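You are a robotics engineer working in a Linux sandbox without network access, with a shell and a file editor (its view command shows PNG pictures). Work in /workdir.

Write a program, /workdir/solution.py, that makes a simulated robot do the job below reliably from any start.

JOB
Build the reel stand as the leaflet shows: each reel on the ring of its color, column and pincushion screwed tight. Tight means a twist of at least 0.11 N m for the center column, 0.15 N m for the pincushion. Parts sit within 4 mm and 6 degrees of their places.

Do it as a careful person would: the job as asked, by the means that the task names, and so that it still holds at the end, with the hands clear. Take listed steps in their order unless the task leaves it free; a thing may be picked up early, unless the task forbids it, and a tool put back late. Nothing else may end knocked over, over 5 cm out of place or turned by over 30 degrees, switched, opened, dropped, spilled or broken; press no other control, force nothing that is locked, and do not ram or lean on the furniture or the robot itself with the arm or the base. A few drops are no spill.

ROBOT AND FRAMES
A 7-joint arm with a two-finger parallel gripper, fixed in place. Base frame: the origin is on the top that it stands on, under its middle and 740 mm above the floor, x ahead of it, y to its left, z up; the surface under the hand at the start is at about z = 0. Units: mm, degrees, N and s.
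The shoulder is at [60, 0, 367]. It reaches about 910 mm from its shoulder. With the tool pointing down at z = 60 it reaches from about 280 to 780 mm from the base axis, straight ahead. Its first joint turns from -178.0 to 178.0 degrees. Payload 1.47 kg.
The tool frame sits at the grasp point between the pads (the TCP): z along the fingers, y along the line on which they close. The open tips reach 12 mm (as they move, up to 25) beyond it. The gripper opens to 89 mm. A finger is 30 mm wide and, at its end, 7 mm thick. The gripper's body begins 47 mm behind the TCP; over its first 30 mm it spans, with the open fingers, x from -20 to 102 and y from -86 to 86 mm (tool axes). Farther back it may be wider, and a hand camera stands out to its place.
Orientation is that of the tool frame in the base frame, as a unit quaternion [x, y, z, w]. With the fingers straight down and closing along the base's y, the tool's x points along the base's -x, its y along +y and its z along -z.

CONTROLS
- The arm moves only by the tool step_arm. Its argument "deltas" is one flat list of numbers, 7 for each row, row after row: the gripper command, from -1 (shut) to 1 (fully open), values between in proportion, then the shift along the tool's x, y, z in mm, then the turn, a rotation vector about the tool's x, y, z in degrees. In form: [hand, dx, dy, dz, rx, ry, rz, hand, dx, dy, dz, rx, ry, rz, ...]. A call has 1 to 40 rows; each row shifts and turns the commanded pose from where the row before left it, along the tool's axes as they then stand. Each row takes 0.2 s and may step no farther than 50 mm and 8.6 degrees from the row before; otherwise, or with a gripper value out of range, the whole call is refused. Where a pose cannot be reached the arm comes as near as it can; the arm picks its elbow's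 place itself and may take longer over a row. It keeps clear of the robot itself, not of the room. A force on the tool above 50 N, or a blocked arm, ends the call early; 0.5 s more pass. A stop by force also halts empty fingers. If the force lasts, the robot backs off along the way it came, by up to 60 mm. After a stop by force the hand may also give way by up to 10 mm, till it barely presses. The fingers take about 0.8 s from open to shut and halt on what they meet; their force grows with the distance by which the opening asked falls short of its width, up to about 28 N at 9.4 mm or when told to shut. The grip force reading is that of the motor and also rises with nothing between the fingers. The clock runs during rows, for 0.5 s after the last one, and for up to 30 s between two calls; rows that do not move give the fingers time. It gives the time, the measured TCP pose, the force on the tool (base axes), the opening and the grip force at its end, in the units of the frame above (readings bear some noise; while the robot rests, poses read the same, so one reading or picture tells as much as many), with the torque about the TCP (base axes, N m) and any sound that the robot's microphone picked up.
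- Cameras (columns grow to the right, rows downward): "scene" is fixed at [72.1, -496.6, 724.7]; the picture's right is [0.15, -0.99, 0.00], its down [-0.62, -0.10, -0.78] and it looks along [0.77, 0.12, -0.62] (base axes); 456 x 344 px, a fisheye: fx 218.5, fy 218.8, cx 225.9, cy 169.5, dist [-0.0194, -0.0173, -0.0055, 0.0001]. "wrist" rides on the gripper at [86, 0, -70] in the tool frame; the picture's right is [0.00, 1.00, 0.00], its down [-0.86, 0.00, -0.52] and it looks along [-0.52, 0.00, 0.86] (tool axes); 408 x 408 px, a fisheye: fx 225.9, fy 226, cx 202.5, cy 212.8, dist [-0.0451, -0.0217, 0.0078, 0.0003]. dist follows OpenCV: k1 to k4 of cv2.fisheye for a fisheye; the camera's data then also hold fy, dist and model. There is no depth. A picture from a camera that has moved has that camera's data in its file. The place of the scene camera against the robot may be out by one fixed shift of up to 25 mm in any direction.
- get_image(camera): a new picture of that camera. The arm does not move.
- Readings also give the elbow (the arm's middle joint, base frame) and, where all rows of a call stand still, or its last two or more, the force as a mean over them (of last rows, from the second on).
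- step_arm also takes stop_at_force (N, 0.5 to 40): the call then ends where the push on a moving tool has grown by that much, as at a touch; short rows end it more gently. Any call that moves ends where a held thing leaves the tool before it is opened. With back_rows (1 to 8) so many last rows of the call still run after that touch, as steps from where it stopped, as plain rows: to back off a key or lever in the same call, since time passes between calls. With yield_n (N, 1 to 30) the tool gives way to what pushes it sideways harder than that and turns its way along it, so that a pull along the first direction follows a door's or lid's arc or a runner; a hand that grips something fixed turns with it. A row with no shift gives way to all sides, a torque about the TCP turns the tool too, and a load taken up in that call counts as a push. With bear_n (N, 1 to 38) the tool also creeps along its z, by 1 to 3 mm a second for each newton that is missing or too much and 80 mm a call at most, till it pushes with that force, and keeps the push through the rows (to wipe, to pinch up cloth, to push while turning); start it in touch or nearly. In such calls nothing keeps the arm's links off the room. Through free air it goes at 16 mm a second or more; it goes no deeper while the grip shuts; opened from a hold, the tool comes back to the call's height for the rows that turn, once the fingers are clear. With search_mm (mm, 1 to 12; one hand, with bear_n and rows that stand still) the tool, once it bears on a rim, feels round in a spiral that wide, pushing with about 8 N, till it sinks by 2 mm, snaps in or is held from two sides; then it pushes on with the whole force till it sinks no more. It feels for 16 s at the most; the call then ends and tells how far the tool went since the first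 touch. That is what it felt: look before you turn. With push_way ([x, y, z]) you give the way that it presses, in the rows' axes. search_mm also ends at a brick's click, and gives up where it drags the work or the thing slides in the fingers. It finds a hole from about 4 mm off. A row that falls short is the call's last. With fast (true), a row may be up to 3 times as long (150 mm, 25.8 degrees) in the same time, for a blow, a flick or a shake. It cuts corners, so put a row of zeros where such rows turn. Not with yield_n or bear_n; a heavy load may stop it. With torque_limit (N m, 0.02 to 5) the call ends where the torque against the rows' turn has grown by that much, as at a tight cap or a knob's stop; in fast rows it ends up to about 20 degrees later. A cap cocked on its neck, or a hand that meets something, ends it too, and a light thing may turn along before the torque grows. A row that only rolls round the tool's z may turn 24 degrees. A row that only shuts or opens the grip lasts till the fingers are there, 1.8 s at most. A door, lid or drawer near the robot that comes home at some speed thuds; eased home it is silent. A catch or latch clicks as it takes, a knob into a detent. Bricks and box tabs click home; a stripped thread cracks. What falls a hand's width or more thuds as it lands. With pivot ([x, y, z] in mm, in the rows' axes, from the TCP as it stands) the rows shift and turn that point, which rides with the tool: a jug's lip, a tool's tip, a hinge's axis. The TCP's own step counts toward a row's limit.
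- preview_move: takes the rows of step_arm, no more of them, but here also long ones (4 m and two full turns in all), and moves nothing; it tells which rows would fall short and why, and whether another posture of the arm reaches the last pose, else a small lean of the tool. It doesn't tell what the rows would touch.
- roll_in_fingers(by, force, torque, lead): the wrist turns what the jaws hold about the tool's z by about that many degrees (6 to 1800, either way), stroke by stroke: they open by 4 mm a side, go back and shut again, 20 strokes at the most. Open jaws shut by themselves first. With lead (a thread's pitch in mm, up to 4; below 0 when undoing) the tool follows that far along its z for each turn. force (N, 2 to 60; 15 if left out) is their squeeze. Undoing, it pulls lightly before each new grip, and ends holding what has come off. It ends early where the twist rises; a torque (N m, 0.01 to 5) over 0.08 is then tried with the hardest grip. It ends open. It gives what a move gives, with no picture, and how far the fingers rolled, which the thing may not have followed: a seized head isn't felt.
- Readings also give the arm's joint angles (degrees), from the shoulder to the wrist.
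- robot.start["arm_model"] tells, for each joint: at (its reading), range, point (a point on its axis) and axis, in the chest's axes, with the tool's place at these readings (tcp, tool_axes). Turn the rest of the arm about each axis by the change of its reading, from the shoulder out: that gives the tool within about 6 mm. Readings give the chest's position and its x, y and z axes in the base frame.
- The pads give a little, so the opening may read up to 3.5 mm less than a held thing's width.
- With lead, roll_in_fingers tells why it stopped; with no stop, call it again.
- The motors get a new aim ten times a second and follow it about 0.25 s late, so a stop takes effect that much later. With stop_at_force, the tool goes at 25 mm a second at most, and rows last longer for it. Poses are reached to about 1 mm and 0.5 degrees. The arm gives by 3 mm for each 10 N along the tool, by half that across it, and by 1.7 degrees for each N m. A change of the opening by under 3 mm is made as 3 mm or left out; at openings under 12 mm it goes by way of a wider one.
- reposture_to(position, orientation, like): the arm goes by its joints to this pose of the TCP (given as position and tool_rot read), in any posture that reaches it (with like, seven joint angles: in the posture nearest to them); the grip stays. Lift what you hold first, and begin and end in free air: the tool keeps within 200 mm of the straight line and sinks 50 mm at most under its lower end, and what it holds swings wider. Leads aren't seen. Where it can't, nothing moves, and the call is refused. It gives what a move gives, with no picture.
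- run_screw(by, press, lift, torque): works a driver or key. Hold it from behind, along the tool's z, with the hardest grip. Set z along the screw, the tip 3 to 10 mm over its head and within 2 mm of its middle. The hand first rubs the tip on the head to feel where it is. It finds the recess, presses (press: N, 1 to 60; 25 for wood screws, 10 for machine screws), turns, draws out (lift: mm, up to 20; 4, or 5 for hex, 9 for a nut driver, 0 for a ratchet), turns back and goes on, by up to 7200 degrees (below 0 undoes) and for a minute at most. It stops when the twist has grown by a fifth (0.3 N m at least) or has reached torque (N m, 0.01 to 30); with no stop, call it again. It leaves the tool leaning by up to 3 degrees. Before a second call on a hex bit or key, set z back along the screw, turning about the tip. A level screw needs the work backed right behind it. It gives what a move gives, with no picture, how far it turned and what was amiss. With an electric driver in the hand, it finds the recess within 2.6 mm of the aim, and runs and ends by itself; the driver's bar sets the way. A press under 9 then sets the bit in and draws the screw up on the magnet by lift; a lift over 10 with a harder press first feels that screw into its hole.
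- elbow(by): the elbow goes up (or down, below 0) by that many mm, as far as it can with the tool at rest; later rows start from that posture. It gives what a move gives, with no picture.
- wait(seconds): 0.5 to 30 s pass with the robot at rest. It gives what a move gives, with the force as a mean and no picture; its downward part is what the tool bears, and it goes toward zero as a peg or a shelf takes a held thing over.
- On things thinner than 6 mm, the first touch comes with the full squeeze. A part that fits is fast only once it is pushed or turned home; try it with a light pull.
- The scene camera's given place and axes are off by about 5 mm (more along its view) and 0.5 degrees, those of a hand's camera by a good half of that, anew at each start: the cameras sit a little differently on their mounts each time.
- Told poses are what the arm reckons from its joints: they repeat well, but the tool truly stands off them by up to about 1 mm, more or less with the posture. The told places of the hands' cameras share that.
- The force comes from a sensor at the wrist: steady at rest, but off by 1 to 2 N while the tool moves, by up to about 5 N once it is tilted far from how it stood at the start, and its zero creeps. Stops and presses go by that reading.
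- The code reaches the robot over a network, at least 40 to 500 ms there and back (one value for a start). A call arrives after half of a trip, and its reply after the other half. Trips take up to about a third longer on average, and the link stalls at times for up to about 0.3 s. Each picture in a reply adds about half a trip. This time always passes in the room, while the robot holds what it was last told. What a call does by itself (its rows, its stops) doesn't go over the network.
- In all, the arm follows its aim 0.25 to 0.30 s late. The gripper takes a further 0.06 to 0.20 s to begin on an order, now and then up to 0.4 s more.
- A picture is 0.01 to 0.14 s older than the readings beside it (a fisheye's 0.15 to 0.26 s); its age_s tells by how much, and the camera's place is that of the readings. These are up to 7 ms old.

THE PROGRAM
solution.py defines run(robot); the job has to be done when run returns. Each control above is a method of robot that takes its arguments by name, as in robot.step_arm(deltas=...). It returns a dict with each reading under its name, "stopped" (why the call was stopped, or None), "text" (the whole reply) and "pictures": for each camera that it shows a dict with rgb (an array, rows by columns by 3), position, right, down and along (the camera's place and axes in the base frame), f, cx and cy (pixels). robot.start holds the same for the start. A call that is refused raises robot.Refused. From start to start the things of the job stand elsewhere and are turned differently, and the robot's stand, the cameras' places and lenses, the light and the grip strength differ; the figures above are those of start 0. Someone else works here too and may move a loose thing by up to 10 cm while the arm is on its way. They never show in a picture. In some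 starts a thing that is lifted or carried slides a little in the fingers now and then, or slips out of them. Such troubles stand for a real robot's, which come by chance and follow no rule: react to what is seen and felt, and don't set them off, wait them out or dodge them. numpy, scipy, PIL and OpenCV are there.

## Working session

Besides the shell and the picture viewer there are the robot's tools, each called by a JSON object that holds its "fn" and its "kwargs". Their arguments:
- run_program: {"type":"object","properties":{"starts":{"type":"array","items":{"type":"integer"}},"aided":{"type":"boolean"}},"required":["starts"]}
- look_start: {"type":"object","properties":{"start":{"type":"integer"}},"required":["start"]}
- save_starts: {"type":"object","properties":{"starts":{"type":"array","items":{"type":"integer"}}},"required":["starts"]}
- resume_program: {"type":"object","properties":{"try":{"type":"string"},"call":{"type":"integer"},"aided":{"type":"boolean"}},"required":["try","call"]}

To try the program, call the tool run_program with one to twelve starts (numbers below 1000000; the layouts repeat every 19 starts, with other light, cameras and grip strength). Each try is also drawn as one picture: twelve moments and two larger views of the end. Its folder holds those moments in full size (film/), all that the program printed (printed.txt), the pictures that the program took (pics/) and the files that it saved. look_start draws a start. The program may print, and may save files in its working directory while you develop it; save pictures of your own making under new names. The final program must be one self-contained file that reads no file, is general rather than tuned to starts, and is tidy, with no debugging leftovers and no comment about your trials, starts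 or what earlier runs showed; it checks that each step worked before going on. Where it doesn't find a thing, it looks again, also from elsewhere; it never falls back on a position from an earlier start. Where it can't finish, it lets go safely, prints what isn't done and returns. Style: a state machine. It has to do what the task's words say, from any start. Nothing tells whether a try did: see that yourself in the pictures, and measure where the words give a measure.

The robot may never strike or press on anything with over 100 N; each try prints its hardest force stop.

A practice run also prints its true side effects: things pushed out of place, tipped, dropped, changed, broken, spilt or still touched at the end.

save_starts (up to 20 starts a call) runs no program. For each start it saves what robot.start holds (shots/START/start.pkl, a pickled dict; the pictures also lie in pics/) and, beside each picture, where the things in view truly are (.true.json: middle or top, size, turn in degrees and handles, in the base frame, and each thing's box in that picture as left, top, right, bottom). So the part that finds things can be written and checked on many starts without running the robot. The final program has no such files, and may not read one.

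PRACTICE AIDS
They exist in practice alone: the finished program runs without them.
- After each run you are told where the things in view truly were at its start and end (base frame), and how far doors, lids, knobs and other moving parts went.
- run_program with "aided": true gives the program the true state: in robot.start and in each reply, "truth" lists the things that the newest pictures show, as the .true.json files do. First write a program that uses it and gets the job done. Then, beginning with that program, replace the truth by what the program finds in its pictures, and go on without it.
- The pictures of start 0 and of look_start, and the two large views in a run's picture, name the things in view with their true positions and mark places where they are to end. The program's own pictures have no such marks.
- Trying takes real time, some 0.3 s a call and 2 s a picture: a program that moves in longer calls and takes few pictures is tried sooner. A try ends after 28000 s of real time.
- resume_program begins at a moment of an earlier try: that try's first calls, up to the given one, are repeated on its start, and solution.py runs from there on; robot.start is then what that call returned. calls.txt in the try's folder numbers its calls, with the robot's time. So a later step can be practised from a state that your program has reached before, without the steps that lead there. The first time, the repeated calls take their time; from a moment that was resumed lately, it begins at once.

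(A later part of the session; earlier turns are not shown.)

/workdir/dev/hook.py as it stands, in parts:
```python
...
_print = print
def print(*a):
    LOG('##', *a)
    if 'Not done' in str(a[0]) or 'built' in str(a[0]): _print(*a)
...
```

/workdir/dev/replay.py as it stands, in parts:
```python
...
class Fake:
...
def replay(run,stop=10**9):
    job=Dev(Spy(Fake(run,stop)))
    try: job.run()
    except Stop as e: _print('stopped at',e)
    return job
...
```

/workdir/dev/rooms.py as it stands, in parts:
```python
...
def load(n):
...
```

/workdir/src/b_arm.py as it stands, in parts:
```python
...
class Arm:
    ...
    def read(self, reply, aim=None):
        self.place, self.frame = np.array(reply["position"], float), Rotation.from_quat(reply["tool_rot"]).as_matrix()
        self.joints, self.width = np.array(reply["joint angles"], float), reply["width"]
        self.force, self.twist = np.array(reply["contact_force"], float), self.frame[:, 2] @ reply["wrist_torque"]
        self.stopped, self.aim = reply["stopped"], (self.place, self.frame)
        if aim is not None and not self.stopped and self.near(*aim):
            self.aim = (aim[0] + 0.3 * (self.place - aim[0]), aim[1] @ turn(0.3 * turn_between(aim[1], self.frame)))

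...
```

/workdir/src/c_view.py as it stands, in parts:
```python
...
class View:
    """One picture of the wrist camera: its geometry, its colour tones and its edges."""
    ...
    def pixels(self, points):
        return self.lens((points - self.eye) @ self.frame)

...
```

```bash
cd /workdir && cat src/c_view.py src/d_shape.py src/e_parts.py
```

```text
# ---------------------------------------------------------------- pictures

RED, GREEN, BLUE, BRASS, BROWN, PALE, DARK, WHITE, TABLE, PAPER = range(1, 11)


def sample(image, pixels):
    """Values of an image at pixel positions of any array shape; zero outside it."""
    flat = pixels.reshape(-1, 2)
    padded = np.zeros((len(flat) // 1024 + 1, 1024, 2), np.float32)
    padded.reshape(-1, 2)[:len(flat)] = flat
    values = cv2.remap(image, padded, None, cv2.INTER_LINEAR)
    return values.reshape(-1, *image.shape[2:])[:len(flat)].reshape(pixels.shape[:-1] + image.shape[2:])


def blur(image, sigma):
    return cv2.GaussianBlur(image, (0, 0), sigma)


def ramp(value, zero, one):
    return np.clip((value - zero) / (one - zero), 0, 1)


class View:
    """One picture of the wrist camera: its geometry, its colour tones and its edges."""

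    def __init__(self, picture, opening, mount):
        self.told = np.array(picture["position"], float)
        self.told_frame = Rotation.from_matrix(np.array([picture[k] for k in ("right", "down", "along")]).T).as_matrix()
        self.focal, self.middle = np.array([picture["f"], picture["fy"]]), np.array([picture["cx"], picture["cy"]])
        self.bend = [*picture["dist"][::-1], 1.0]
        self.rgb = picture["rgb"].astype(np.float32)
        self.remount(mount)
        self.usable = self.unblocked(opening, mount)
        smooth = blur(self.rgb, 0.8)
        grey = smooth.mean(2, keepdims=True)
        smooth, level = grey + 2 * (smooth - grey), blur(grey, 3)[..., None] + 12
        self.slope_x, self.slope_y = (np.gradient(smooth, axis=k) / level for k in (1, 0))
        xx, yy, xy = ((a * b).mean(2) for a, b in ((self.slope_x,) * 2, (self.slope_y,) * 2, (self.slope_x, self.slope_y)))
        self.grain = np.dstack([xx - yy, 2 * xy]) * (self.usable / (xx + yy + 0.035 ** 2))[..., None]
        self.soft_grain, self.tones = blur(self.grain, 1.0), self.find_tones()

    def find_tones(self):
        """How well each pixel matches each tone, with the table top as the white balance."""
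        logs = np.log(blur(self.rgb, 0.6) + 4)
        u, v, grey = logs[..., 0] - logs[..., 1] - 0.135, logs[..., 2] - logs[..., 1] + 0.24, np.exp(logs.mean(2))
        table = (np.hypot(u, v) < 0.1) & (self.usable > 0)
        blue = logs[..., 2] - np.log(130)
        if table.sum() > 3000:
            u, v, blue = (layer - np.median(layer[table]) for layer in (u, v, blue))
        red, brass = ramp(u + v / 2, 0.26, 0.42), ramp(-u - v, 0.05, 0.25) * ramp(u, -0.1, 0)
        glare = ramp(self.rgb[..., 0], 238, 250) * ramp(v, 0.19, 0.15)
        tones = {RED: red, GREEN: ramp(u, -0.1, -0.28) * ramp(v, 0.12, 0) * (1 - glare), BLUE: ramp(v - u / 2, 0.34, 0.46),
                 BRASS: brass, BROWN: ramp(u, 0.01, 0.08) * (1 - red) * (1 - brass), DARK: ramp(grey / blur(grey, 4), 0.8, 0.5),
                 PALE: np.maximum(ramp(np.hypot(u - 0.07, (v + 0.1) / 1.6), 0.17, 0.09), glare),
                 TABLE: np.maximum(ramp(np.hypot(u, v / 1.4), 0.12, 0.08), glare),
                 PAPER: np.maximum(ramp(np.hypot(u + 0.1, v - 0.2), 0.15, 0.1), ramp(self.rgb[..., 2], 220, 235)) * ramp(blue, -0.12, 0),
                 WHITE: ramp(np.hypot(u + 0.1, v - 0.2), 0.15, 0.08) * ramp(grey, 50, 85) * (1 - glare)}
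        return {tone: (match * self.usable).astype(np.float32) for tone, match in tones.items()}

    def remount(self, mount):
        """Corrects the told pose by the camera's shift and turn on its mount."""
        self.eye, self.frame = self.told + self.told_frame @ mount[:3], self.told_frame @ turn(mount[3:])

    def offsets(self):
        return (np.dstack(np.indices(self.rgb.shape[:2])[::-1]) - self.middle) / self.focal

    def unblocked(self, opening, mount):
        """Where the picture shows neither the hand nor the rim of the lens."""
        mask = (length(self.offsets()) < 1.02).astype(np.float32)
        for block in hand_blocks(opening)[:10]:
            rays = ((block_points(block, 10) - CAMERA) @ CAMERA_FRAME - mount[:3]) @ turn(mount[3:])
            cv2.fillConvexPoly(mask, cv2.convexHull(self.lens(rays).round().astype(np.int32)), 0.0)
        return cv2.erode(mask, np.ones((5, 5)), borderValue=0)

    def cut_out(self, screens):
        """Makes the view blind where it shows one of these boxes."""
        offsets, thetas = self.offsets(), np.linspace(0, 1.4, 50)
        theta = np.interp(length(offsets), thetas * np.polyval(self.bend, thetas ** 2), thetas)[..., None]
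        far = self.eye + 1500 * np.dstack([unit(offsets) * np.sin(theta), np.cos(theta)]) @ self.frame.T
        hidden = cv2.dilate(np.any([screen.hides(far, self.eye) for screen in screens], 0).astype(np.uint8), np.ones((3, 3)))
        for layer in (self.usable, self.grain, self.soft_grain, *self.tones.values()):
            layer[hidden > 0] = 0
        return self

    def pixels(self, points):
        return self.lens((points - self.eye) @ self.frame)

    def lens(self, rays):
        off = np.hypot(rays[..., 0], rays[..., 1]) + 1e-9
        theta = np.minimum(np.arctan2(off, rays[..., 2]), 1.4)
        return rays[..., :2] * (theta * np.polyval(self.bend, theta ** 2) / off)[..., None] * self.focal + self.middle

    def shows(self, points):
        return sample(self.usable, self.pixels(points)) > 0.9

    def trace(self, points, tangents):
        """Pixels of points on a curve, and the curve's normals in the picture."""
        pixels = self.pixels(points)
        return pixels, unit(self.pixels(points + 0.1 * tangents) - pixels)[..., ::-1] * [1, -1]

    def pixel_rates(self, points):
        """How the pixels of these points move for a step along x, y and z."""
        return self.pixels(points[..., None, :] + 0.5 * np.eye(3)) - self.pixels(points[..., None, :] - 0.5 * np.eye(3))

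    def nearest_edges(self, pixels, normals, reach):
        """Offsets along the normals to the edges near these pixels, and a weight for each."""
        steps = np.arange(-reach - 2, reach + 2.1, 0.5)
        spots = pixels[:, None] + steps[:, None] * normals[:, None]
        sx, sy, nx, ny = sample(self.slope_x, spots), sample(self.slope_y, spots), *normals.T[:, :, None, None]
        across, along = length(sx * nx + sy * ny), length(sx * ny - sy * nx)
        strength = np.maximum(across - 0.7 * along, 0) * sample(self.usable, spots)
        crest = (across >= np.roll(across, 1, 1)) & (across >= np.roll(across, -1, 1)) & (abs(steps) <= reach)
        best = (crest * np.sqrt(strength) * np.exp(-(steps / reach) ** 2)).argmax(1)[:, None]
        peak = np.take_along_axis(strength * crest, best, 1)
        hump = np.maximum(strength - 0.6 * peak, 0) * (abs(steps - steps[best]) < 1.6) + 1e-9
        return (hump * steps).sum(1) / hump.sum(1), peak[:, 0] ** 2 / (peak[:, 0] ** 2 + 0.07 ** 2)


# ---------------------------------------------------------------- shapes

class Shape:
    """A turned part. Its profile runs from the middle of the bottom to the middle of the top, as rows of
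    radius, height and the tone of the face that begins there. Discs are flat marks: x, y, height, radius, tone.
    The cue is the spot that shows best: tone, place and size. Rests are the ways it may lie: tilt, number of
    directions and heights of what it may lie on. A match above sure needs no second guess. Fold tells how often
    its marks repeat in one turn."""

    def __init__(self, name, profile, cue, rests, sure, discs=(), fold=0):
        self.name, self.cue, self.rests, self.sure, self.fold = name, cue, rests, sure, fold
        corners, tones = np.array([row[:2] for row in profile], float), [row[2] for row in profile]
        self.corners, (self.radius, self.height) = corners, corners.max(0)
        runs = np.diff(corners, axis=0)
        normals = unit(runs[:, ::-1] * [1, -1])
        rims, sides, spots = [], [], []
        for k, (radius, height) in enumerate(corners[:-1]):
            if radius > 0:
                ways = self.around(radius)
                sharp = angle(normals[k - 1], normals[k]) > 50 or tones[k - 1] != tones[k]
                rims += [(radius * w + height * UP, np.cross(UP, w), *(n[0] * w + n[1] * UP for n in normals[k - 1:k + 1]),
                          sharp * UP) for w in ways]
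            count = int(abs(runs[k, 1]) / 3.5)
            sides += [(*(corners[k] + runs[k] * (i + 0.5) / count), *normals[k]) for i in range(count)]
            count = int(length(runs[k]) / 9) + 1
            for r, h in corners[k] + np.outer((np.arange(count) + 0.5) / count, runs[k]) if tones[k] else ():
                spots += [(r * w + h * UP, normals[k, 0] * w + normals[k, 1] * UP, tones[k]) for w in self.around(r / 2.5)]
        for x, y, height, radius, tone in discs:
            centre = np.array([x, y, height])
            rims += [(centre + radius * w, np.cross(UP, w), UP, UP, UP) for w in self.around(radius)]
            spots += [(centre + share * radius * w, UP, tone) for w in self.around(radius / 2.5) for share in (0.5, 0.87) if tone]
        self.rims, self.sides = np.array(rims), np.array(sides).reshape(-1, 4)
        self.spots, self.spot_tones = np.array([s[:2] for s in spots]), np.array([s[2] for s in spots])
        section = np.vstack([corners, corners[::-1] * [-1, 1]]).astype(np.float32)
        self.gaps = np.array([[-cv2.pointPolygonTest(section, (r, h), True) for r in np.arange(0, self.radius + 20, 0.5)]
                              for h in np.arange(-20, self.height + 20, 0.5)], np.float32)

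    @staticmethod
    def around(radius):
        return heading(np.linspace(0, 360, int(np.clip(1.8 * radius, 10, 60)), endpoint=False))

    def gap(self, points):
        """Distance of points (own frame) from the surface, below zero inside."""
        at = np.stack([np.hypot(points[..., 0], points[..., 1]), points[..., 2] + 20], -1)
        near = np.clip(at, 0, (np.array(self.gaps.shape[::-1]) - 1.01) / 2)
        return sample(self.gaps, 2 * near) + length(at - near)

    def outline(self, eye):
        """Points and tangents of the edges that face an eye (all in the own frame)."""
        points, tangents, before, after, sharp = self.rims.swapaxes(0, 1)
        first, second = (((eye - points) * n).sum(1) > 0 for n in (before, after))
        keep = (first != second) | (first & (sharp[:, 2] > 0))
        points, tangents = [points[keep]], [tangents[keep]]
        r, h, outward, upward = self.sides.T
        cosine = (r - upward * (eye[2] - h) / outward) / (np.hypot(*eye[:2]) + 1e-9)
        r, h, outward, upward, cosine = np.c_[self.sides, cosine][abs(cosine) < 1].T[..., None]
        for side in (-1, 1):
            ways = heading(bearing(eye) + side * np.degrees(np.arccos(cosine[:, 0])))
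            points.append(r * ways + h * UP)
            tangents.append(outward * UP - upward * ways)
        return np.vstack(points), np.vstack(tangents)


class Body:
    """A shape at a pose: place is the middle of its bottom, the frame's z its axis."""

    def __init__(self, shape, place, frame=np.eye(3)):
        self.shape, self.place, self.frame, self.axis = shape, np.array(place, float), frame, frame[:, 2]
        self.middle, self.top = self.at(shape.height / 2), self.at(shape.height)
        self.tilt, self.reach = angle(self.axis, UP), np.hypot(shape.radius, shape.height / 2)
        self.lowest = self.place[2] + (shape.corners @ [-np.hypot(*self.axis[:2]), self.axis[2]]).min()

    def at(self, height):
        return self.place + height * self.axis

    def moved(self, shift, spin=np.zeros(3)):
        frame = turn(spin) @ self.frame
        return Body(self.shape, self.middle + shift - self.shape.height / 2 * frame[:, 2], frame)

    def within(self, place, frame):
        """This body's pose in the axes of another frame."""
        return Body(self.shape, (self.place - place) @ frame, frame.T @ self.frame)

    def carried(self, place, frame):
        """The reverse of within."""
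        return Body(self.shape, place + frame @ self.place, frame @ self.frame)

    def gap(self, points):
        return self.shape.gap((points - self.place) @ self.frame)

    def hides(self, points, eye):
        """Which points this body covers as seen from an eye."""
        rays, reach = unit(eye - points), self.reach
        closest = ((self.middle - points) * rays).sum(1)
        hidden = (length(points + closest[:, None] * rays - self.middle) < reach) & (closest > -reach)
        steps = np.maximum(closest[hidden, None] - reach, 1.0) + np.arange(0, 2 * reach, 3.0)
        hidden[hidden] = (self.gap(points[hidden, None] + steps[..., None] * rays[hidden, None]) < -0.3).any(1)
        return hidden

    def in_sight(self, view, points, others):
        keep = view.shows(points)
        for body in (self, *others):
            keep[keep] = ~body.hides(points[keep], view.eye)
        return keep

    def outline(self, view, others=()):
        """Points and tangents of the edges that a view should show."""
        points, tangents = (p @ self.frame.T for p in self.shape.outline((view.eye - self.place) @ self.frame))
        keep = self.in_sight(view, points + self.place, others)
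        return points[keep] + self.place, tangents[keep]

    def surface(self, view, others=()):
        """Points and tones of the faces that a view should show."""
        points, normals = self.shape.spots.swapaxes(0, 1) @ self.frame.T
        points = points + self.place
        keep = (unit(view.eye - points) * normals).sum(1) > 0.25
        keep[keep] = self.in_sight(view, points[keep], others)
        return points[keep], self.shape.spot_tones[keep]


class Stand:
    """The foot and the parts on it, seen and moved as one body."""

    def __init__(self, parts):
        self.parts, self.foot, self.shape, self.middle = parts, parts[0], parts[0].shape, parts[0].middle

    def moved(self, shift, spin=np.zeros(3)):
        rotation = turn(spin)
        return Stand([Body(p.shape, self.middle + shift + rotation @ (p.place - self.middle), rotation @ p.frame)
                      for p in self.parts])

    def gather(self, method, view, others):
        found = [method(p, view, [b for b in (*self.parts, *others) if b is not p]) for p in self.parts]
        return [np.concatenate(column) for column in zip(*found)]

    def outline(self, view, others=()):
        return self.gather(Body.outline, view, others)

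    def surface(self, view, others=()):
        return self.gather(Body.surface, view, others)


def fit(body, views, slack, others=(), reaches=(5, 3, 2, 2), axes=np.eye(3)):
    """Shifts and turns a body till its outline lies on the edges in the views. Slack tells how far it may
    well go: three shifts and three turns, along the given axes."""
    start, total, scale = body, np.zeros(6), np.kron(np.eye(2), axes) * slack
    for reach in reaches if views else ():
        rates, offsets, weights = [], [], []
        for view in views:
            points, tangents = body.outline(view, others)
            pixels, normals = view.trace(points, tangents)
            offset, weight = view.nearest_edges(pixels, normals, reach)
            rate = (view.pixel_rates(points) * normals[:, None]).sum(2)
            rates.append(np.hstack([rate, np.radians(np.cross(points - body.middle, rate))]) @ scale)
            offsets.append(offset)
            weights.append(weight)
        rates, offsets, weights, step = np.vstack(rates), np.hstack(offsets), np.hstack(weights), np.zeros(6)
        for width in (reach, reach / 2, reach / 3, reach / 4):
            trust = rates.T * weights / (1 + ((offsets - rates @ step) / width) ** 2)
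            step = np.linalg.solve(trust @ rates + np.eye(6), trust @ offsets - total)
        total += step
        body = start.moved(*(scale @ total).reshape(2, 3))
    return body


def calibrate(foot, views, mount):
    """Finds how the camera sits on its mount, and the foot's pose, from views of the foot from several sides."""
    for reach in (9, 6, 3, 2):
        edges = []
        for view in views:
            points, tangents = foot.outline(view)
            flat = (points[:, 2] > foot.top[2] - 0.5) & (length(points - foot.top) < 70)
            pixels, normals = view.trace(points[flat], tangents[flat])
            offset, weight = view.nearest_edges(pixels, normals, reach)
            edges.append((points[flat] - foot.place, pixels + offset[:, None] * normals, normals * weight[:, None]))

        def misses(x):
            found = [x[:6] / [4, 4, 4, 1, 1, 1]]
            for view, (points, pixels, normals) in zip(views, edges):
                view.remount(x[:6])
                found.append(((view.pixels(foot.place + [*x[6:8], 0] + points @ turn(x[8] * UP).T) - pixels) * normals).sum(1))
            return np.hstack(found)

        x = least_squares(misses, np.r_[mount, 0, 0, 0], loss="soft_l1", f_scale=reach / 6, diff_step=None).x
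        mount, foot, error = x[:6], foot.moved([*x[6:8], 0], x[8] * UP), np.median(abs(misses(x)))
    return mount, foot, error


# ---------------------------------------------------------------- the parts

RINGS = {GREEN: 41 * heading(0), RED: 41 * heading(120), BLUE: 41 * heading(240)}       # in the foot's frame
PEG = 65 * heading(180)
DECK = 26.2                                 # height of the foot's top
LEVELS = (0, 8, DECK)                       # table, board, foot

FOOT = Shape("foot", [(0, 0, 0), (83, 0, 0), (86, 4, 0), (84, 13, 0), (78.5, DECK, 0), (0, DECK, 0)],
             (GREEN, RINGS[GREEN] + DECK * UP, 12), [(0, 48, [0])], 0.8,
             [(*at[:2], DECK, 22.4, tone) for tone, at in RINGS.items()], fold=1)
COLUMN = Shape("centre column", [(0, 0, BROWN), (12.9, 0, BROWN), (12.9, 13, BROWN), (11.6, 16, BROWN), (12.4, 22, BROWN),
                                 (12, 47, BROWN), (11, 54, BROWN), (12.9, 57.5, BROWN), (12.9, 61.5, BROWN),
                                 (3.3, 61.5, BRASS), (3.3, 90, BRASS), (0, 90, 0)],
               (BRASS, 76 * UP, 4), [(90, 40, LEVELS), (0, 1, LEVELS), (78, 30, [0]), (101, 30, [0])], 0.7)
ROD = Shape("rod", [(0, 0, BRASS), (2, 0, BRASS), (3, 2, BRASS), (3, 85, BRASS), (2, 87, BRASS), (0, 87, 0)],
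            (BRASS, 44 * UP, 3), [(0, 1, [9]), (90, 60, LEVELS), (83, 60, [0]), (70, 60, [0])], 0.42)
REELS = {tone: Shape(f"{name} reel", [(0, 0, DARK), (5.1, 0, PALE), (17.2, 0, 0), (17.2, 3.5, 0), (16.4, 3.5, tone),
                                      (16.4, 42.5, 0), (17.2, 42.5, 0), (17.2, 46, PALE), (5.1, 46, DARK), (0, 46, 0)],
                     (tone, 23 * UP, 9), [(0, 1, LEVELS), (90, 24, LEVELS), (15, 8, [0]), (35, 12, [0]), (55, 16, [0]), (76, 20, [0])], 0.75)
         for tone, name in ((GREEN, "green"), (RED, "red"), (BLUE, "blue"))}
THIMBLE = Shape("thimble", [(0, 0, 0), (9.8, 0, 0), (9, 3, 0), (7.7, 18, WHITE), (5.5, 21, WHITE), (0, 22, 0)],
                (WHITE, 20 * UP, 4), [(0, 1, LEVELS), (96, 16, LEVELS), (22, 8, [0])], 0.63)
PLATE = Shape("top plate", [(0, 0, BROWN), (52.3, 0, BROWN), (52.3, 6, BROWN), (16.7, 6, BROWN), (16.7, 18, BROWN),
                            (4.4, 18, DARK), (0, 18, 0)],
              (DARK, 6 * UP, 3), [(0, 8, (17, 8, 0)), (12, 12, (0, 8)), (25, 16, (0, 8))], 0.75,
              [(*at[:2], 6, 4.4, 0) for at in RINGS.values()], fold=3)
CUSHION = Shape("pincushion", [(0, 0, BROWN), (15, 0, BROWN), (15, 7.3, BROWN), (26, 7.3, BROWN), (25.6, 17.5, RED),
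                               (27.5, 22.5, RED), (27.5, 29.5, RED), (22.3, 38.3, RED), (5.8, 44.4, GREEN), (0, 45, 0)],
                (RED, 28 * UP, 14), [(0, 1, LEVELS)] + [(tilt, 18, (0, 8)) for tilt in (15, 34, 60, 88, 120)], 0.8)


class Step:
    """One part of the leaflet and how it is put on. Its bottom meets the stand at the height entry and ends at
    the height home, over spot. It is gripped at one of the heights grips, where it is width wide, with the hand
    leaning against its axis by lean at most. A screwed part rests on its thread at the height rest."""

    def __init__(self, name, shape, spot, entry, home, grips, width, lean, rest=None, lead=0.0, tight=0.0):
        self.name, self.shape, self.spot, self.entry, self.home = name, shape, spot, entry, home
        self.grips, self.width, self.lean = grips, width, lean
        self.rest, self.lead, self.tight = rest or home, lead, tight
        self.failures, self.pickups, self.twist = 0, 0, 0.0


def leaflet_steps():
    middle = np.zeros(3)
    return [Step("centre column", COLUMN, middle, 41, DECK, (52, 42, 32), 25.5, 0, rest=30, lead=1.5, tight=0.11),
            *(Step(f"rod for the {REELS[tone].name}", ROD, at, DECK, 10, (72, 80), 6.1, 90) for tone, at in RINGS.items()),
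            *(Step(REELS[tone].name, REELS[tone], at, 97, DECK, (40, 30, 48), 33.4, 30) for tone, at in RINGS.items()),
            Step("thimble", THIMBLE, PEG, 41, DECK, (30, 22), 17.9, 45),
            Step("top plate", PLATE, middle, 116, 86, (32.5,), 33.8, 0),
            Step("pincushion", CUSHION, middle, 116, 104, (28, 20), 55.1, 0, rest=111.5, lead=1.25, tight=0.15)]
```

```bash
cd /workdir && cat src/f_find.py; cat dev/hook.py; cat dev/replay.py; cat dev/s.sh dev/l.sh tmp/t28.py; ls; ls runs 2>/dev/null | tail -30
```

```text
# ---------------------------------------------------------------- finding things

SLIDING = [4, 4, 0.01, 0.003, 0.003, 4]     # slack of a thing that stands flat


def agreement(views, tone, points):
    """The share of the views that show this tone at these points."""
    total, seen = 0, 0.5
    for view in views:
        pixels = view.pixels(points)
        total, seen = total + sample(view.tones[tone], pixels), seen + sample(view.usable, pixels)
    return total / seen


def floor_plan(centre, reach, step):
    """A square grid of points on the table."""
    span = np.arange(-reach, reach + 1, step)
    return combos(centre[0] + span, centre[1] + span, [0]).reshape(len(span), len(span), 3)


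def edge_match(body, views, others=(), shifts=np.zeros((1, 3))):
    """How well the edges in the views follow a body's outline, up to 1, for each of some small shifts."""
    total, count = np.zeros(len(shifts)), 12
    for view in views:
        points, tangents = body.outline(view, others)
        pixels, normals = view.trace(points, tangents)
        doubled = np.stack([normals[:, 0] ** 2 - normals[:, 1] ** 2, 2 * normals.prod(1)], 1)
        grain = sample(view.soft_grain, pixels + np.tensordot(shifts, view.pixel_rates(points), (1, 1)))
        total, count = total + (grain * doubled).sum((1, 2)), count + len(pixels)
    return total / count


def match(body, views, others=(), shifts=np.zeros((1, 3))):
    """How well the views show a body's edges and colours, from 0 to about 1, for each of some small shifts."""
    tones = {}
    for view in views:
        points, expected = body.surface(view, others)
        pixels = view.pixels(points) + np.tensordot(shifts, view.pixel_rates(points), (1, 1))
        for tone in set(expected):
            tones.setdefault(tone, []).append(sample(view.tones[tone], pixels[:, expected == tone]))
    shares = {tone: np.hstack(found).mean(1) for tone, found in tones.items()}
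    colour = (shares.get(body.shape.cue[0], 0) + np.mean(list(shares.values()) or [0], 0)) / 2
    return 0.75 * edge_match(body, views, others, shifts) + 0.45 * colour


def best_views(views, point, count):
    return sorted((v for v in views if v.shows(point)), key=lambda v: length(v.eye - point))[:count]


def on_bare_top(views, points):
    """How well the views agree that these points lie on the table or on a board."""
    return np.minimum(1, agreement(views, TABLE, points) + agreement(views, BROWN, points))


def seeds(shape, views, centre, reach, others):
    """Places where the views agree on the shape's cue, the best first."""
    tone, spot, size = shape.cue
    step = 3 if size < 6 else 6
    plan = floor_plan(centre, reach, step)
    ground = 0.2 + blur(on_bare_top(views, plan + 4 * UP), (shape.radius + 15) / step) ** 2
    levels = {round((level + spot[2] * np.cos(np.radians(tilt)) + 0.8 * shape.radius * np.sin(np.radians(tilt))) / 8) * 8
              for tilt, _, supports in shape.rests for level in supports}
    found = []
    for level in levels:
        share = agreement(views, tone, plan + level * UP)
        peaks = (blur(share, size / step * 0.7) - blur(share, size / step * 3)) * ground
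        if shape is PLATE:
            holes = cv2.dilate(peaks, np.ones((2, 2)))
            peaks = blur(np.max([np.min([np.roll(holes, (-41 / step * heading(spin + k)[:2]).round().astype(int), (0, 1))
                                         for k in (0, 120, 240)], 0) for spin in range(0, 120, 5)], 0), 0.8)
        for i, j in np.argwhere((peaks == cv2.dilate(peaks, np.ones((5, 5)))) & (peaks > 0.02)):
            found.append((peaks[i, j], plan[i, j] + level * UP))
    places = []
    for _, place in sorted(found, key=lambda f: -f[0])[:300]:
        if all(length((place - p)[:2]) > 10 for p in places) and all(body.gap(place) > 2 for body in others):
            places.append(place)
    return places


def settle(body, views, others=()):
    """Fits a body that is roughly placed. One that stands upright keeps its height."""
    if body.shape is PLATE:
        body = max((body.moved(0, spin * body.axis) for spin in range(0, 120, 6)), key=lambda b: match(b, views, others)[0])
    for _ in range(2):
        body = fit(body, views, SLIDING if body.tilt < 0.5 and body.shape is not ROD else [4, 4, 2, 4, 4, 4], others)
    return body


def seat_in_fingers(part, view, place, frame):
    """The pose of a held part, which may have slid or turned. A turn about its own axis or a slide downward is
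    readily believed; any other change has to match much better."""
    slides = combos(np.arange(-9, 9.1, 1.5), [0], np.arange(-15, 24.1, 1.5)) @ frame.T
    spins = [spin * part.axis for spin in (np.arange(-16, 17, 2) if part.shape.fold else [0])]
    swings = [side * swing * frame[:, 1] for swing in (*range(3, 24, 3), *range(24, 61, 6)) for side in (-1, 1)]
    turned = [part.moved((turn(spin) - np.eye(3)) @ (part.middle - place - 10 * frame[:, 2]), spin) for spin in spins + swings]
    swung = np.arange(len(turned))[:, None] >= len(spins)
    moved = swung | (length(slides) > 0)
    odd = swung | moved & (np.minimum(angle(slides, -UP), angle(slides, frame[:, 2])) > 14)
    scores = np.array([match(body, [view], (), slides) for body in turned])
    scores -= 0.002 * (length(slides) + length(np.array(spins + swings))[:, None]) * (1 + odd) + 0.03 * odd
    slid = (scores - 0.08 - 0.15 * odd)[moved].max() > scores[~moved].max()
    k, j = np.unravel_index(np.where(moved == slid, scores, -1).argmax(), scores.shape)
    part = turned[k].moved(slides[j])
    if slid:
        return fit(part, [view], [0.3, 0.1, 0.4, 0.1, 0.3, 1], (), (3, 2, 2), frame)
    return fit(part, [view], [0.1, 0.1, 0.03, 0.02, 0.05, 1], (), (3, 2, 2), frame) if part.shape.fold else part


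def search(shape, seed, views, others, rests):
    """The pose of a shape that best explains the views, with its cue near the seed, and its score."""
    span = np.arange(-12, 12.1, 3 if shape.radius > 5 else 2)
    tried = []
    for tilt, count, supports in rests:
        for yaw in np.arange(count) * 360 / count / (shape.fold if shape.fold and not tilt else 1):
            frame = turn(yaw * UP) @ turn([0, tilt, 0])
            body = Body(shape, seed - frame @ shape.cue[1], frame)
            body = body.moved(-body.lowest * UP)
            for levels in [supports] if count > 1 else np.reshape(supports, (-1, 1)):
                shifts = combos(span, span, levels)
                scores = match(body, views, shifts=shifts)
                tried.append((scores.max() + 0.03 * (not tilt), body.moved(shifts[scores.argmax()])))
    fitted = []
    for _, body in sorted(tried, key=lambda t: -t[0])[:3]:
        if body.tilt > 60:
            slides = np.outer(np.linspace(-0.5, 0.5, 31) * shape.height, body.axis * [1, 1, 0])
            body = body.moved(slides[match(body, views, others, slides).argmax()])
        body = settle(body, views, others)
        around = body.middle * [1, 1, 0] + 4 * UP + (shape.radius + 22) * heading(np.arange(0, 360, 15))
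        doubt = (body.lowest < -5) + 0.02 * (body.tilt > 3) + 0.3 * ramp(on_bare_top(views, around).mean(), 0.4, 0.1)
        if shape is THIMBLE:
            doubt += agreement(views, WHITE, body.middle * [1, 1, 0] + 4 * UP + 22 * heading(np.arange(0, 360, 15))).mean()
        fitted.append((match(body, views, others)[0] - doubt, body))
    return max(fitted, key=lambda f: f[0])


def find(shape, views, centre, reach, others=(), wanted=1):
    """The best matches of a shape within reach of a centre, with their scores. Its usual way to lie is tried first."""
    places, found = seeds(shape, views, centre, reach, others)[:4 + 3 * wanted], []
    for rests in (shape.rests[:1], shape.rests):
        for seed in places:
            sure = [body for score, body in found if score > shape.sure]
            if len(sure) < wanted and all(body.gap(seed) > 8 for body in sure) and best_views(views, seed, 1):
                score, body = search(shape, seed, best_views(views, seed, 4), others, rests)
                if all(other.gap(body.middle) > 0 for other in others):
                    found.append((score, body))
    found.sort(key=lambda f: -f[0])
    return [f for k, f in enumerate(found) if all(f[1].gap(better.middle) > 3 for _, better in found[:k])]




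# ================= dev hook =================
HELD = []
import copy, pickle, time, traceback, sys, os
np.set_printoptions(precision=1, suppress=True, linewidth=200)
class Spy:
    def __init__(s, robot):
        s.r, s.start, s.Refused, s.rec, s.truth, s.t, s.n = robot, robot.start, robot.Refused, [], robot.start.get('truth'), 0, 0
    def __getattr__(s, name):
        f = getattr(s.r, name)
        def call(**k):
            try: o = f(**k)
            except s.Refused as e:
                s.rec.append((name, str(e))); LOG('   REFUSED', name, str(e)[:80]); raise
            s.n += 1; s.t = o.get('t', s.t); r = dict(o)
            if o.get('pictures'):
                s.truth = o.get('truth'); r['pictures'] = {c: dict(p, rgb=cv2.imencode('.png', p['rgb'])[1]) for c, p in o['pictures'].items()}
            if o.get('stopped'): LOG('   stop', name, o['stopped'][:70], np.array(o['position']), np.array(o['contact_force']), np.round(o['wrist_torque'], 2).tolist(), o['width'])
            for l in o.get('text', '').split('\n'):
                if 'sound' in l or 'heard' in l or 'rolled' in l: LOG('   ', l[:160])
            s.rec.append((name, r)); return o
        return call
LINES = []
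def LOG(*a):
    LINES.append(' '.join(f'{x:.2f}' if isinstance(x, float) else str(x) for x in a))
    if os.environ.get('ECHO'): sys.__stdout__.write(LINES[-1] + '\n')
TN = {'foot': 'stand foot', 'centre column': 'center column', 'rod': 'brass rod', 'thimble': 'thimble', 'top plate': 'top plate', 'pincushion': 'pincushion'}
def vs_truth(spy, b):
    L = [t for t in spy.truth or [] if t['name'] == TN.get(b.shape.name, 'cotton reel')]
    if not L: return ''
    c = b.middle + 7.5 * UP * (b.shape is FOOT); t = min(L, key=lambda t: length(c - t['centre']))
    return f"T{c - t['centre']} tilt {b.tilt:.0f}/{t['tilt']}"
def in_tool(spy, arm, b):
    L = [t for t in spy.truth or [] if t['name'] == TN.get(b.shape.name, 'cotton reel')]
    if not L: return ''
    t = min(L, key=lambda t: length(b.middle - t['centre'])); return (t['centre'] - arm.place) @ arm.frame
_print = print
def print(*a):
    LOG('##', *a)
    if 'Not done' in str(a[0]) or 'built' in str(a[0]): _print(*a)
class Dev(Job):
    def run(self):
        state = self.find_foot
        while state:
            LOG(f'[{self.robot.n} {self.robot.t:.0f}s]', state.__name__, self.steps[0].name if self.steps else '')
            try: state = state()
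            except Exception as trouble:
                if not isinstance(trouble, (Trouble, self.robot.Refused)): LOG(traceback.format_exc()); _print(traceback.format_exc()[-500:])
                state = None if state == self.park else self.note(trouble)
        print(f"Not done: {', '.join(step.name for step in self.steps)}." if self.steps else "The reel stand is built.")
    def measure_foot(self):
        r = Job.measure_foot(self); LOG('  mount', np.round(self.mount, 2).tolist(), len(self.views), vs_truth(self.robot, self.room.stand.foot), [(l.front, round(l.yaw)) for l in self.room.screens[1:]]); return r
    def survey(self):
        r = Job.survey(self); LOG('  loose', [(b.shape.name[:4], b.middle.round().astype(int).tolist(), round(b.tilt)) for b in self.room.loose]); return r
    def pick(self):
        LOG('  part', self.part.middle, vs_truth(self.robot, self.part))
        r = Job.pick(self); LOG('  held', self.held.middle, round(angle(self.held.axis, -UP), 1), 'w', self.arm.width, 'purpose', self.purpose, self.arm.joints.round()); return r
    def refit_held(self, view):
        h = self.held; p = Job.refit_held(self, view); tt = in_tool(self.robot, self.arm, p)
        HELD.append((self.robot.n, self.step.name, h.place, h.frame, self.mount, 1))
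        if len(tt) and length(tt - h.middle) > 2.3: LOG('## SLID', (tt - h.middle).round().astype(int), 'left %.0f' % length(tt - self.held.middle))
        elif len(tt) and length(tt - self.held.middle) > 2.3: LOG('## BADFIT', (tt - self.held.middle).round().astype(int))
        LOG('  inhand', self.held.middle - h.middle, turn_between(np.eye(3), self.held.frame @ h.frame.T), 'm', float(match(p, [view])[0]), vs_truth(self.robot, p)); return p
    def refit_stand(self, views, others=()):
        s = self.room.stand; ok = Job.refit_stand(self, views, others); n = self.room.stand
        LOG('  stand', (n.middle - s.middle)[:2], round(turn_between(s.foot.frame, n.foot.frame)[2], 1), 'm', float(match(n, views, [*others, *self.room.loose])[0]), ok, vs_truth(self.robot, n.foot)); return ok
    def refit_rods(self, views, others=()):
        Job.refit_rods(self, views, others); R = [r for r in self.room.stand.parts if r.shape is ROD]
        if R: LOG('  rods', *[f'{(r.top - r.place)[:2]} {vs_truth(self.robot, r)}' for r in R])
    def lower(self, goal, mouth):
        a = Job.lower(self, goal, mouth); LOG('  lower: mouth', mouth[:2], 'above', float(a)); return a
    def let_go(self):
        LOG('  letgo', self.held.carried(self.arm.place, self.arm.frame).place if self.held else '', self.arm.joints.round()); Job.let_go(self)
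_find = find
def find(shape, *a, **k):
    r = _find(shape, *a, **k); LOG('   find', shape.name, [(round(float(s), 2), b.middle.round().astype(int).tolist(), round(b.tilt)) for s, b in r[:3]]); return r
_match = match
def match(body, views, *a, **k):
    r = _match(body, views, *a, **k); f = sys._getframe(1).f_code.co_name
    if f in ('pick', 'check', 'review', 'refit_loose') and len(r) == 1: LOG('   match', f, body.shape.name, float(r[0]))
    return r
def run(robot):
    spy = Spy(robot); t0 = time.process_time()
    try: Dev(spy).run()
    except Exception:
        LOG(traceback.format_exc()); _print(traceback.format_exc()[-700:])
    LOG('cpu', round(time.process_time() - t0))
    if not os.environ.get('REPLAY'):
        open('log.txt', 'w').write('\n'.join(LINES) + '\n'); pickle.dump((robot.start, spy.rec), open('rec.pkl', 'wb')); pickle.dump(HELD, open('held.pkl', 'wb'))
"""replay(run) runs the current source on the recorded replies; stop=call number raises Stop and returns the job."""
import sys,os,glob,pickle; os.environ['REPLAY']='1'
sys.path.insert(0,'/workdir/dev'); from mont import mont
exec(''.join(open(f).read() for f in sorted(glob.glob('/workdir/src/*.py'))+['/workdir/dev/hook.py']))
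exec(open('/workdir/dev/data.py').read().split("def draw")[1].split("NAMES")[0].join(["def draw",""]))
class Stop(BaseException): pass
class Fake:
    class Refused(Exception): pass
    def __init__(s,run,stop=10**9):
        s.start,s.rec=pickle.load(open(glob.glob(f'/workdir/runs/{run}*/rec.pkl')[0],'rb')); s.k=0; s.n=0; s.stop=stop
    def __getattr__(s,name):
        def call(**k):
            if s.n>=s.stop or s.k>=len(s.rec) or s.rec[s.k][0]!=name: raise Stop(f'{s.n} {name}')
            r=s.rec[s.k][1]; s.k+=1
            if isinstance(r,str): raise s.Refused(r)
            s.n+=1
            if r.get('pictures'): r=dict(r,pictures={c:dict(p,rgb=cv2.imdecode(p['rgb'],1)) for c,p in r['pictures'].items()})
            return r
        return call
def replay(run,stop=10**9):
    job=Dev(Spy(Fake(run,stop)))
    try: job.run()
    except Stop as e: _print('stopped at',e)
    return job
def pictures(run):
    """call number -> (picture, width, place, frame, truth)"""
    f=Fake(run); out={}; n=0; last=f.start
    for name,r in f.rec:
        if isinstance(r,str): continue
        n+=1
        if 'width' in r: last=r
        if r.get('pictures'):
            p=r['pictures']['wrist']; out[n]=(dict(p,rgb=cv2.imdecode(p['rgb'],1)),last['width'],np.array(last['position']),Rotation.from_quat(last['tool_rot']).as_matrix(),r.get('truth'))
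    return out
def mount_of(run):
    return np.array(eval([l for l in open(glob.glob(f'/workdir/runs/{run}*/log.txt')[0]) if 'mount' in l][-1].split('mount')[1].split(']')[0]+']'))
#!/bin/sh
# short view of a run's log
for r in "$@"; do for f in /workdir/runs/$r*/log.txt; do echo "== $f" | cut -d/ -f4
grep -E "^##|Trace|Error|cpu|heard|sound|purpose [12]|passed its|blocked|leav" $f | grep -v "mouth.*above -\?[0-3]\.[0-9]*$" | sed 's/ mm and / /; s/ degrees off//; s/: in place,/ ok/; s/rod for the/rod/; s/^## //; s/  */ /g; s/ ok [0-2]\.[0-9] [0-2]\.[0-9]/ ok/; s/tightened with //; s/^ *held.*purpose/P/' | cut -c1-90 | uniq -c | sed 's/^ *1 //; s/^ *//' | tr '\n' ';'; echo; done; done
#!/bin/sh
# l.sh run pattern lines
awk "/$2/{p=1} p" /workdir/runs/$1*/log.txt | grep -v "match refit_loose" | sed 's/: the force on the tool changed by as much as was aske\?d\?//; s/stop step_arm stopped in/stop/; s/-0\. /0 /g; s/0\. /0 /g; s/-\?0\.\]/0]/g; s/  */ /g; s/true in tool/tt/' | cut -c1-150 | head -${3:-30}
exec(open('/workdir/dev/replay.py').read())
ims=[]
for run in ['024_start12','024_start2','021_start7','021_start5']:
    f=Fake(run); p=f.start['pictures']['scene']; v=View(p,88,np.zeros(6)); _print(run,v.eye)
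    im=cv2.resize(np.clip(p['rgb'][:,:,::-1]*1.4,0,255).astype(np.uint8),None,fx=1.3,fy=1.3,interpolation=cv2.INTER_CUBIC)
    ch=Chain(f.start['arm_model'])
    for q in v.pixels(ch.forward(np.array([f.start['joint angles']]))[0][0]): cv2.circle(im,tuple((q*1.3).astype(int)),3,(0,0,255),-1)
    ims.append(im)
cv2.imwrite('/workdir/tmp/m.png',np.vstack([np.hstack(ims[k:k+2]) for k in (0,2)]))
build.sh
dev
pics
runs
shots
solution.py
src
start0
tmp
019_start4
020_start1
020_start19
020_start2
020_start3
020_start5
020_start6
020_start7
020_start8
021_start10
021_start11
021_start2
021_start5
021_start7
021_start9
022_start10
023_start9
024_start10
024_start11
024_start12
024_start13
024_start14
024_start2
025_start2
026_start10
026_start11
026_start12
026_start14
026_start15
026_start17
```

```bash
cd /workdir/tmp && export OMP_NUM_THREADS=1 OPENBLAS_NUM_THREADS=1 && python t28.py; grep -n -B3 -A3 "REFUSED\|blocked" ../runs/026_start12/log.txt | cut -c1-220 | head -40; grep -c REFUSED ../runs/02[46]*/log.txt
```

```text
024_start12 [ 222.9 -475.1  568.9]
024_start2 [  51.  -471.9  577.5]
021_start7 [ 234.4 -475.5  579.7]
021_start5 [ 216.8 -485.   558.5]
1-[0 0s] find_foot centre column
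2:   REFUSED reposture_to it found no way there; nothing moved
3:   stop reposture_to the arm was blocked (forearm on the robot's body); the commanded pose  [ 328.9 -169.2  499.2] [-1.3 -0.3  0.6] [0.06, -0.15, 0.06] 88.80
4:   REFUSED reposture_to it found no way there; nothing moved
5:   stop step_arm stopped in row 4: the arm was blocked (arm near the robot's body); the [ 379.8 -131.5  434. ] [-0.4  0.1  0.4] [0.0, -0.03, 0.02] 88.80
6:## centre column: the arm was stopped (stopped in row 4: the arm was blocked (arm near the robot's body); the commanded pose is now the measured one)
7-[6 10s] recover centre column
8-[6 10s] find_foot centre column
9:   REFUSED reposture_to it found no way there; nothing moved
10:   REFUSED reposture_to it found no way there; nothing moved
11:   REFUSED reposture_to it found no way there; nothing moved
12-   find foot [(1.07, [277, -281, 13], 0), (0.3, [428, -231, 13], 0)]
13:   REFUSED reposture_to it found no way there; nothing moved
14:   REFUSED reposture_to it found no way there; nothing moved
15-[20 28s] measure_foot centre column
16-  mount [-0.84, -1.31, 2.62, 0.05, -0.06, -0.11] 9 T[ 0.1 -0.2 -0.4] tilt 0/0 [(array([  17. , -454.4,    0. ]), 274)]
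17-[41 56s] survey centre column
../runs/024_start10/log.txt:1
../runs/024_start11/log.txt:2
../runs/024_start12/log.txt:4
../runs/024_start13/log.txt:4
../runs/024_start14/log.txt:2
../runs/024_start2/log.txt:1
../runs/026_start10/log.txt:2
../runs/026_start11/log.txt:3
../runs/026_start12/log.txt:7
../runs/026_start14/log.txt:0
../runs/026_start15/log.txt:4
../runs/026_start17/log.txt:1
```

View /workdir/tmp/m.png

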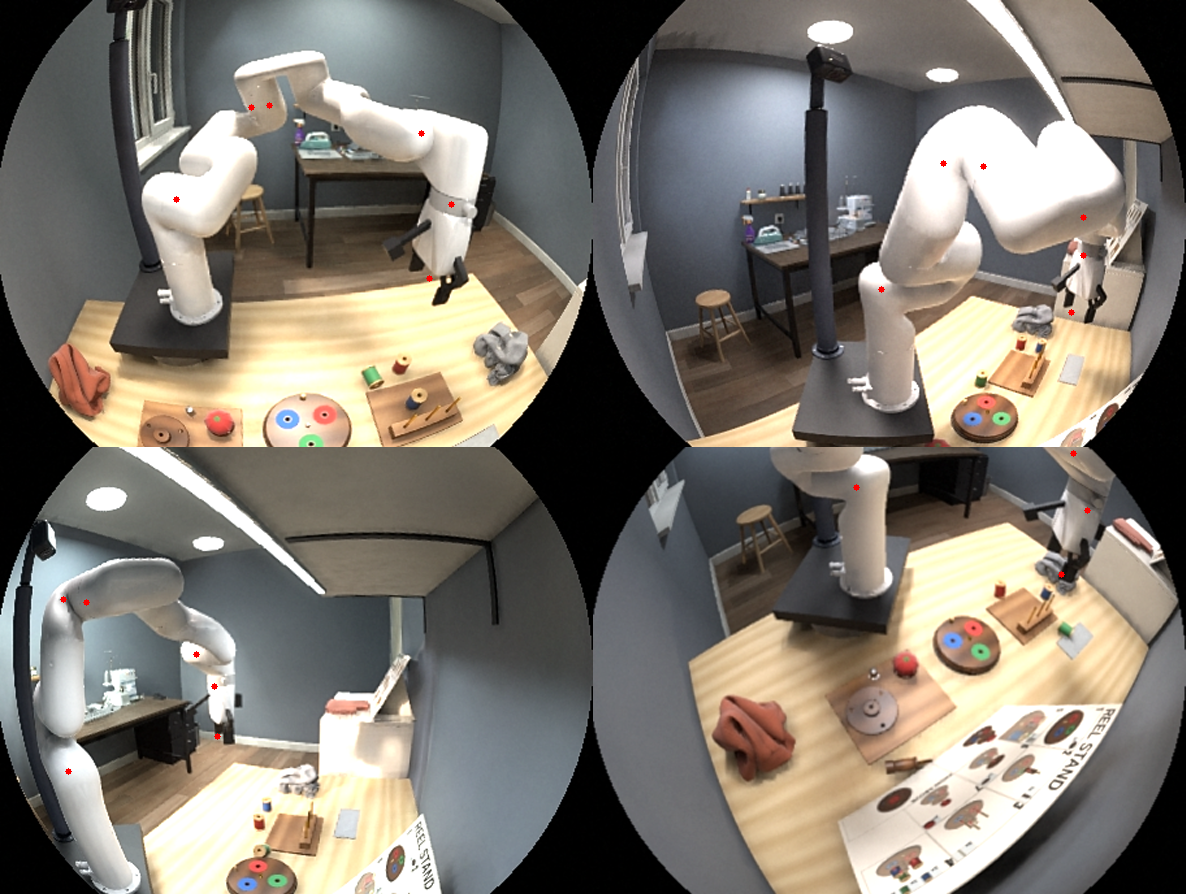

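```bash
cd /workdir/tmp && export OMP_NUM_THREADS=1 OPENBLAS_NUM_THREADS=1 && cat > t29.py <<'E'
exec(open('/workdir/dev/replay.py').read())
V={r:View(Fake(r).start['pictures']['scene'],88,np.zeros(6)) for r in ['024_start12','024_start2','021_start7','021_start5']}
def tri(obs,x0):
    r=least_squares(lambda x:np.hstack([V[k].pixels(x)-np.array(p)/1.3 for k,p in obs.items()]),x0); return r.x, r.fun
_print(tri({'024_start12':(151,267),'024_start2':(827-593,350),'021_start5':(827-593,541-447),'021_start7':(66,838-447)},[-90,170,100.]))
_print(tri({'024_start12':(122,2),'024_start2':(829-593,64),'021_start7':(42,541-447)},[-90,170,900.]))
_print(tri({'024_start12':(119,40),'024_start2':(817-593,108),'021_start7':(26,586-447)},[-90,170,900.]))
f=Fake('026_start12'); _print(f.start['arm_model']); 
for run in ['026_start12','026_start15','026_start11','026_start10','026_start17']:
    f=Fake(run); last=f.start; _print(run,last['joint angles'])
    for k,(name,r) in enumerate(f.rec):
        if isinstance(r,str):
            nx=f.rec[k+1][1]; _print('  ',k,np.round(last['joint angles']),'->',np.round(nx['joint angles']) if not isinstance(nx,str) else nx, r[:40])
        elif 'joint angles' in r: last=r
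E
python t29.py; for s in ../shots/*/; do python - <<E
import pickle;d=pickle.load(open('$s/start.pkl','rb'));print('$s'[9:],[round(x) for x in d['joint angles']],[round(x) for x in d['position']])
E
done 2>/dev/null | sort -n | head -20
```

```text
(array([-74.6, 106.7, 143.7]), array([ 4. , -2.8,  0.4,  1.2, -1.4,  5.9, -3.6, -3.6]))
(array([-45. ,  73.2, 796.4]), array([ 5.4, -3. , -0.5,  0.3, -7.1,  1. ]))
(array([-72.9, 109.5, 710.9]), array([ 2.5, -1.9, -0.2,  0.2, -3.3,  1.1]))
{'at': [-123.26, -62.51, 84.41, 117.31, 63.03, 82.22, 119.86], 'range': [[-175.0, 175.0], [-116.0, 118.0], [-175.0, 175.0], [-3.0, 181.0], [-175.0, 175.0], [-95.0, 178.0], [-175.0, 175.0]], 'point': [[60.0, 0.0, 0.0], [60.0, 0.0, 0.0], [202.5, 217.3, 135.3], [244.9, 186.7, 139.8], [476.5, -77.0, 128.5], [476.5, -77.0, 128.5], [514.5, -142.9, 31.5]], 'axis': [[0.0, 0.0, 1.0], [0.8362, -0.5484, 0.0], [0.4865, 0.7418, 0.4617], [0.3334, 0.3308, -0.8828], [0.4944, -0.8587, -0.135], [0.8666, 0.4989, 0.0005], [0.0006, -0.0001, -1.0]], 'slides': [False, False, False, False, False, False, False], 'tcp': [514.6, -142.9, -118.3], 'tool_axes': [[-1.0, -0.0012, -0.0006], [-0.0012, 1.0, -0.0001], [0.0006, -0.0001, -1.0]]}
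026_start12 [-123.3, -62.5, 84.4, 117.3, 63.0, 82.2, 119.9]
   3 [-88. -56.  57. 132.  42.  69.  80.] -> [-74. -63.  40. 145.  41.  66.  23.] it found no way there; nothing moved
   6 [-71. -50.  33. 127.   6.  80.  22.] -> [-75. -61.  39. 141.  34.  70.  23.] it found no way there; nothing moved
   10 [-75. -61.  39. 141.  34.  70.  23.] -> [-76. -65.  35. 148.  41.  69.  -9.] it found no way there; nothing moved
   12 [-76. -65.  35. 148.  41.  69.  -9.] -> [-74. -64.  42. 157.  52.  64. -40.] it found no way there; nothing moved
   16 [-74. -64.  42. 157.  52.  64. -40.] -> [-70. -76.  42. 155.  57.  80. -46.] it found no way there; nothing moved
   21 [  6. -46.   2. 161.   2.  44.  -1.] -> [-17. -47.  -6. 161.  -6.  44.   4.] it found no way there; nothing moved
   23 [-17. -47.  -6. 161.  -6.  44.   4.] -> [-22. -52. -28. 159. -33.  50.  25.] it found no way there; nothing moved
026_start15 [73.9, -34.5, -44.3, 134.1, -24.5, 73.6, -137.7]
   82 [ 64.  25.   0. 112. -12.  61. -69.] -> [  92.   45.   12.   85.  -49.   61. -101.] it found no way there; nothing moved
   109 [ 84.  36.   4.  95.   8.  48. 102.] -> [ 97.  28.  -3. 108. -17.  40. 102.] it found no way there; nothing moved
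   111 [ 97.  28.  -3. 108. -17.  40. 102.] -> [114.  29. -14. 115. -66.  27. 119.] it found no way there; nothing moved
   113 [114.  29. -14. 115. -66.  27. 119.] -> [112.  36. -12. 113. -89.  27. 134.] it found no way there; nothing moved
026_start11 [-59.3, -14.9, 34.4, 128.6, 9.3, 64.0, 150.1]
   5 [-32. -38.   9. 153.   3.  49.  37.] -> [-19. -46.  -3. 161.  -4.  44.   3.] it found no way there; nothing moved
   12 [  6. -46.   2. 161.   2.  44.  -1.] -> [-16. -47.  -6. 161.  -6.  44.   5.] it found no way there; nothing moved
   14 [-16. -47.  -6. 161.  -6.  44.   5.] -> [-24. -52. -27. 160. -31.  49.  24.] it found no way there; nothing moved
026_start10 [91.4, -35.6, -70.0, 124.0, -34.9, 73.2, -143.1]
   7 [  7. -47.   2. 161.   2.  43.  -2.] -> [-16. -47.  -6. 161.  -6.  44.   5.] it found no way there; nothing moved
   11 [-16. -47.  -6. 161.  -6.  44.   5.] -> [-23. -52. -26. 160. -31.  50.  24.] it found no way there; nothing moved
026_start17 [72.4, -20.5, -45.2, 140.7, -17.6, 55.3, -140.7]
   10 [ -6. -46.   1. 161.   2.  44.  -1.] -> [-23. -47. -12. 161. -13.  45.  10.] it found no way there; nothing moved
0/ [-100, 3, -2, 116, 0, 61, 78] [-35, -473, 311]
1/ [79, -43, -75, 133, -46, 68, -150] [461, -39, 266]
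2/ [-72, 42, 88, 120, -46, 67, -143] [534, 30, 252]
3/ [96, -34, -63, 126, -32, 74, -133] [441, 140, 344]
4/ [-76, -19, 4, 146, 2, 52, 106] [167, -332, 267]
5/ [76, -39, -72, 132, -40, 67, -154] [461, -40, 283]
6/ [-83, -12, 5, 126, 1, 66, 102] [148, -400, 349]
7/ [32, 5, 9, 116, -1, 59, -139] [432, 314, 298]
8/ [90, -36, -67, 122, -34, 77, -144] [476, 62, 353]
9/ [-54, 4, -2, 118, 0, 58, 124] [328, -397, 296]
10/ [91, -36, -70, 124, -35, 73, -143] [477, 63, 331]
11/ [-59, -15, 34, 129, 9, 64, 150] [437, -154, 333]
12/ [-123, -62, 84, 117, 63, 82, 120] [515, -143, 249]
13/ [-50, -13, 6, 130, 2, 62, 135] [353, -276, 328]
14/ [41, -25, 7, 150, 4, 55, -135] [277, 242, 276]
15/ [74, -34, -44, 134, -24, 74, -138] [393, 123, 354]
16/ [37, -4, 6, 132, 1, 52, -137] [371, 291, 268]
17/ [72, -20, -45, 141, -18, 55, -141] [400, 159, 274]
18/ [-12, 5, -11, 120, 1, 56, 156] [501, -185, 279]
19/ [-74, -11, 6, 133, 1, 59, 110] [209, -374, 305]
```

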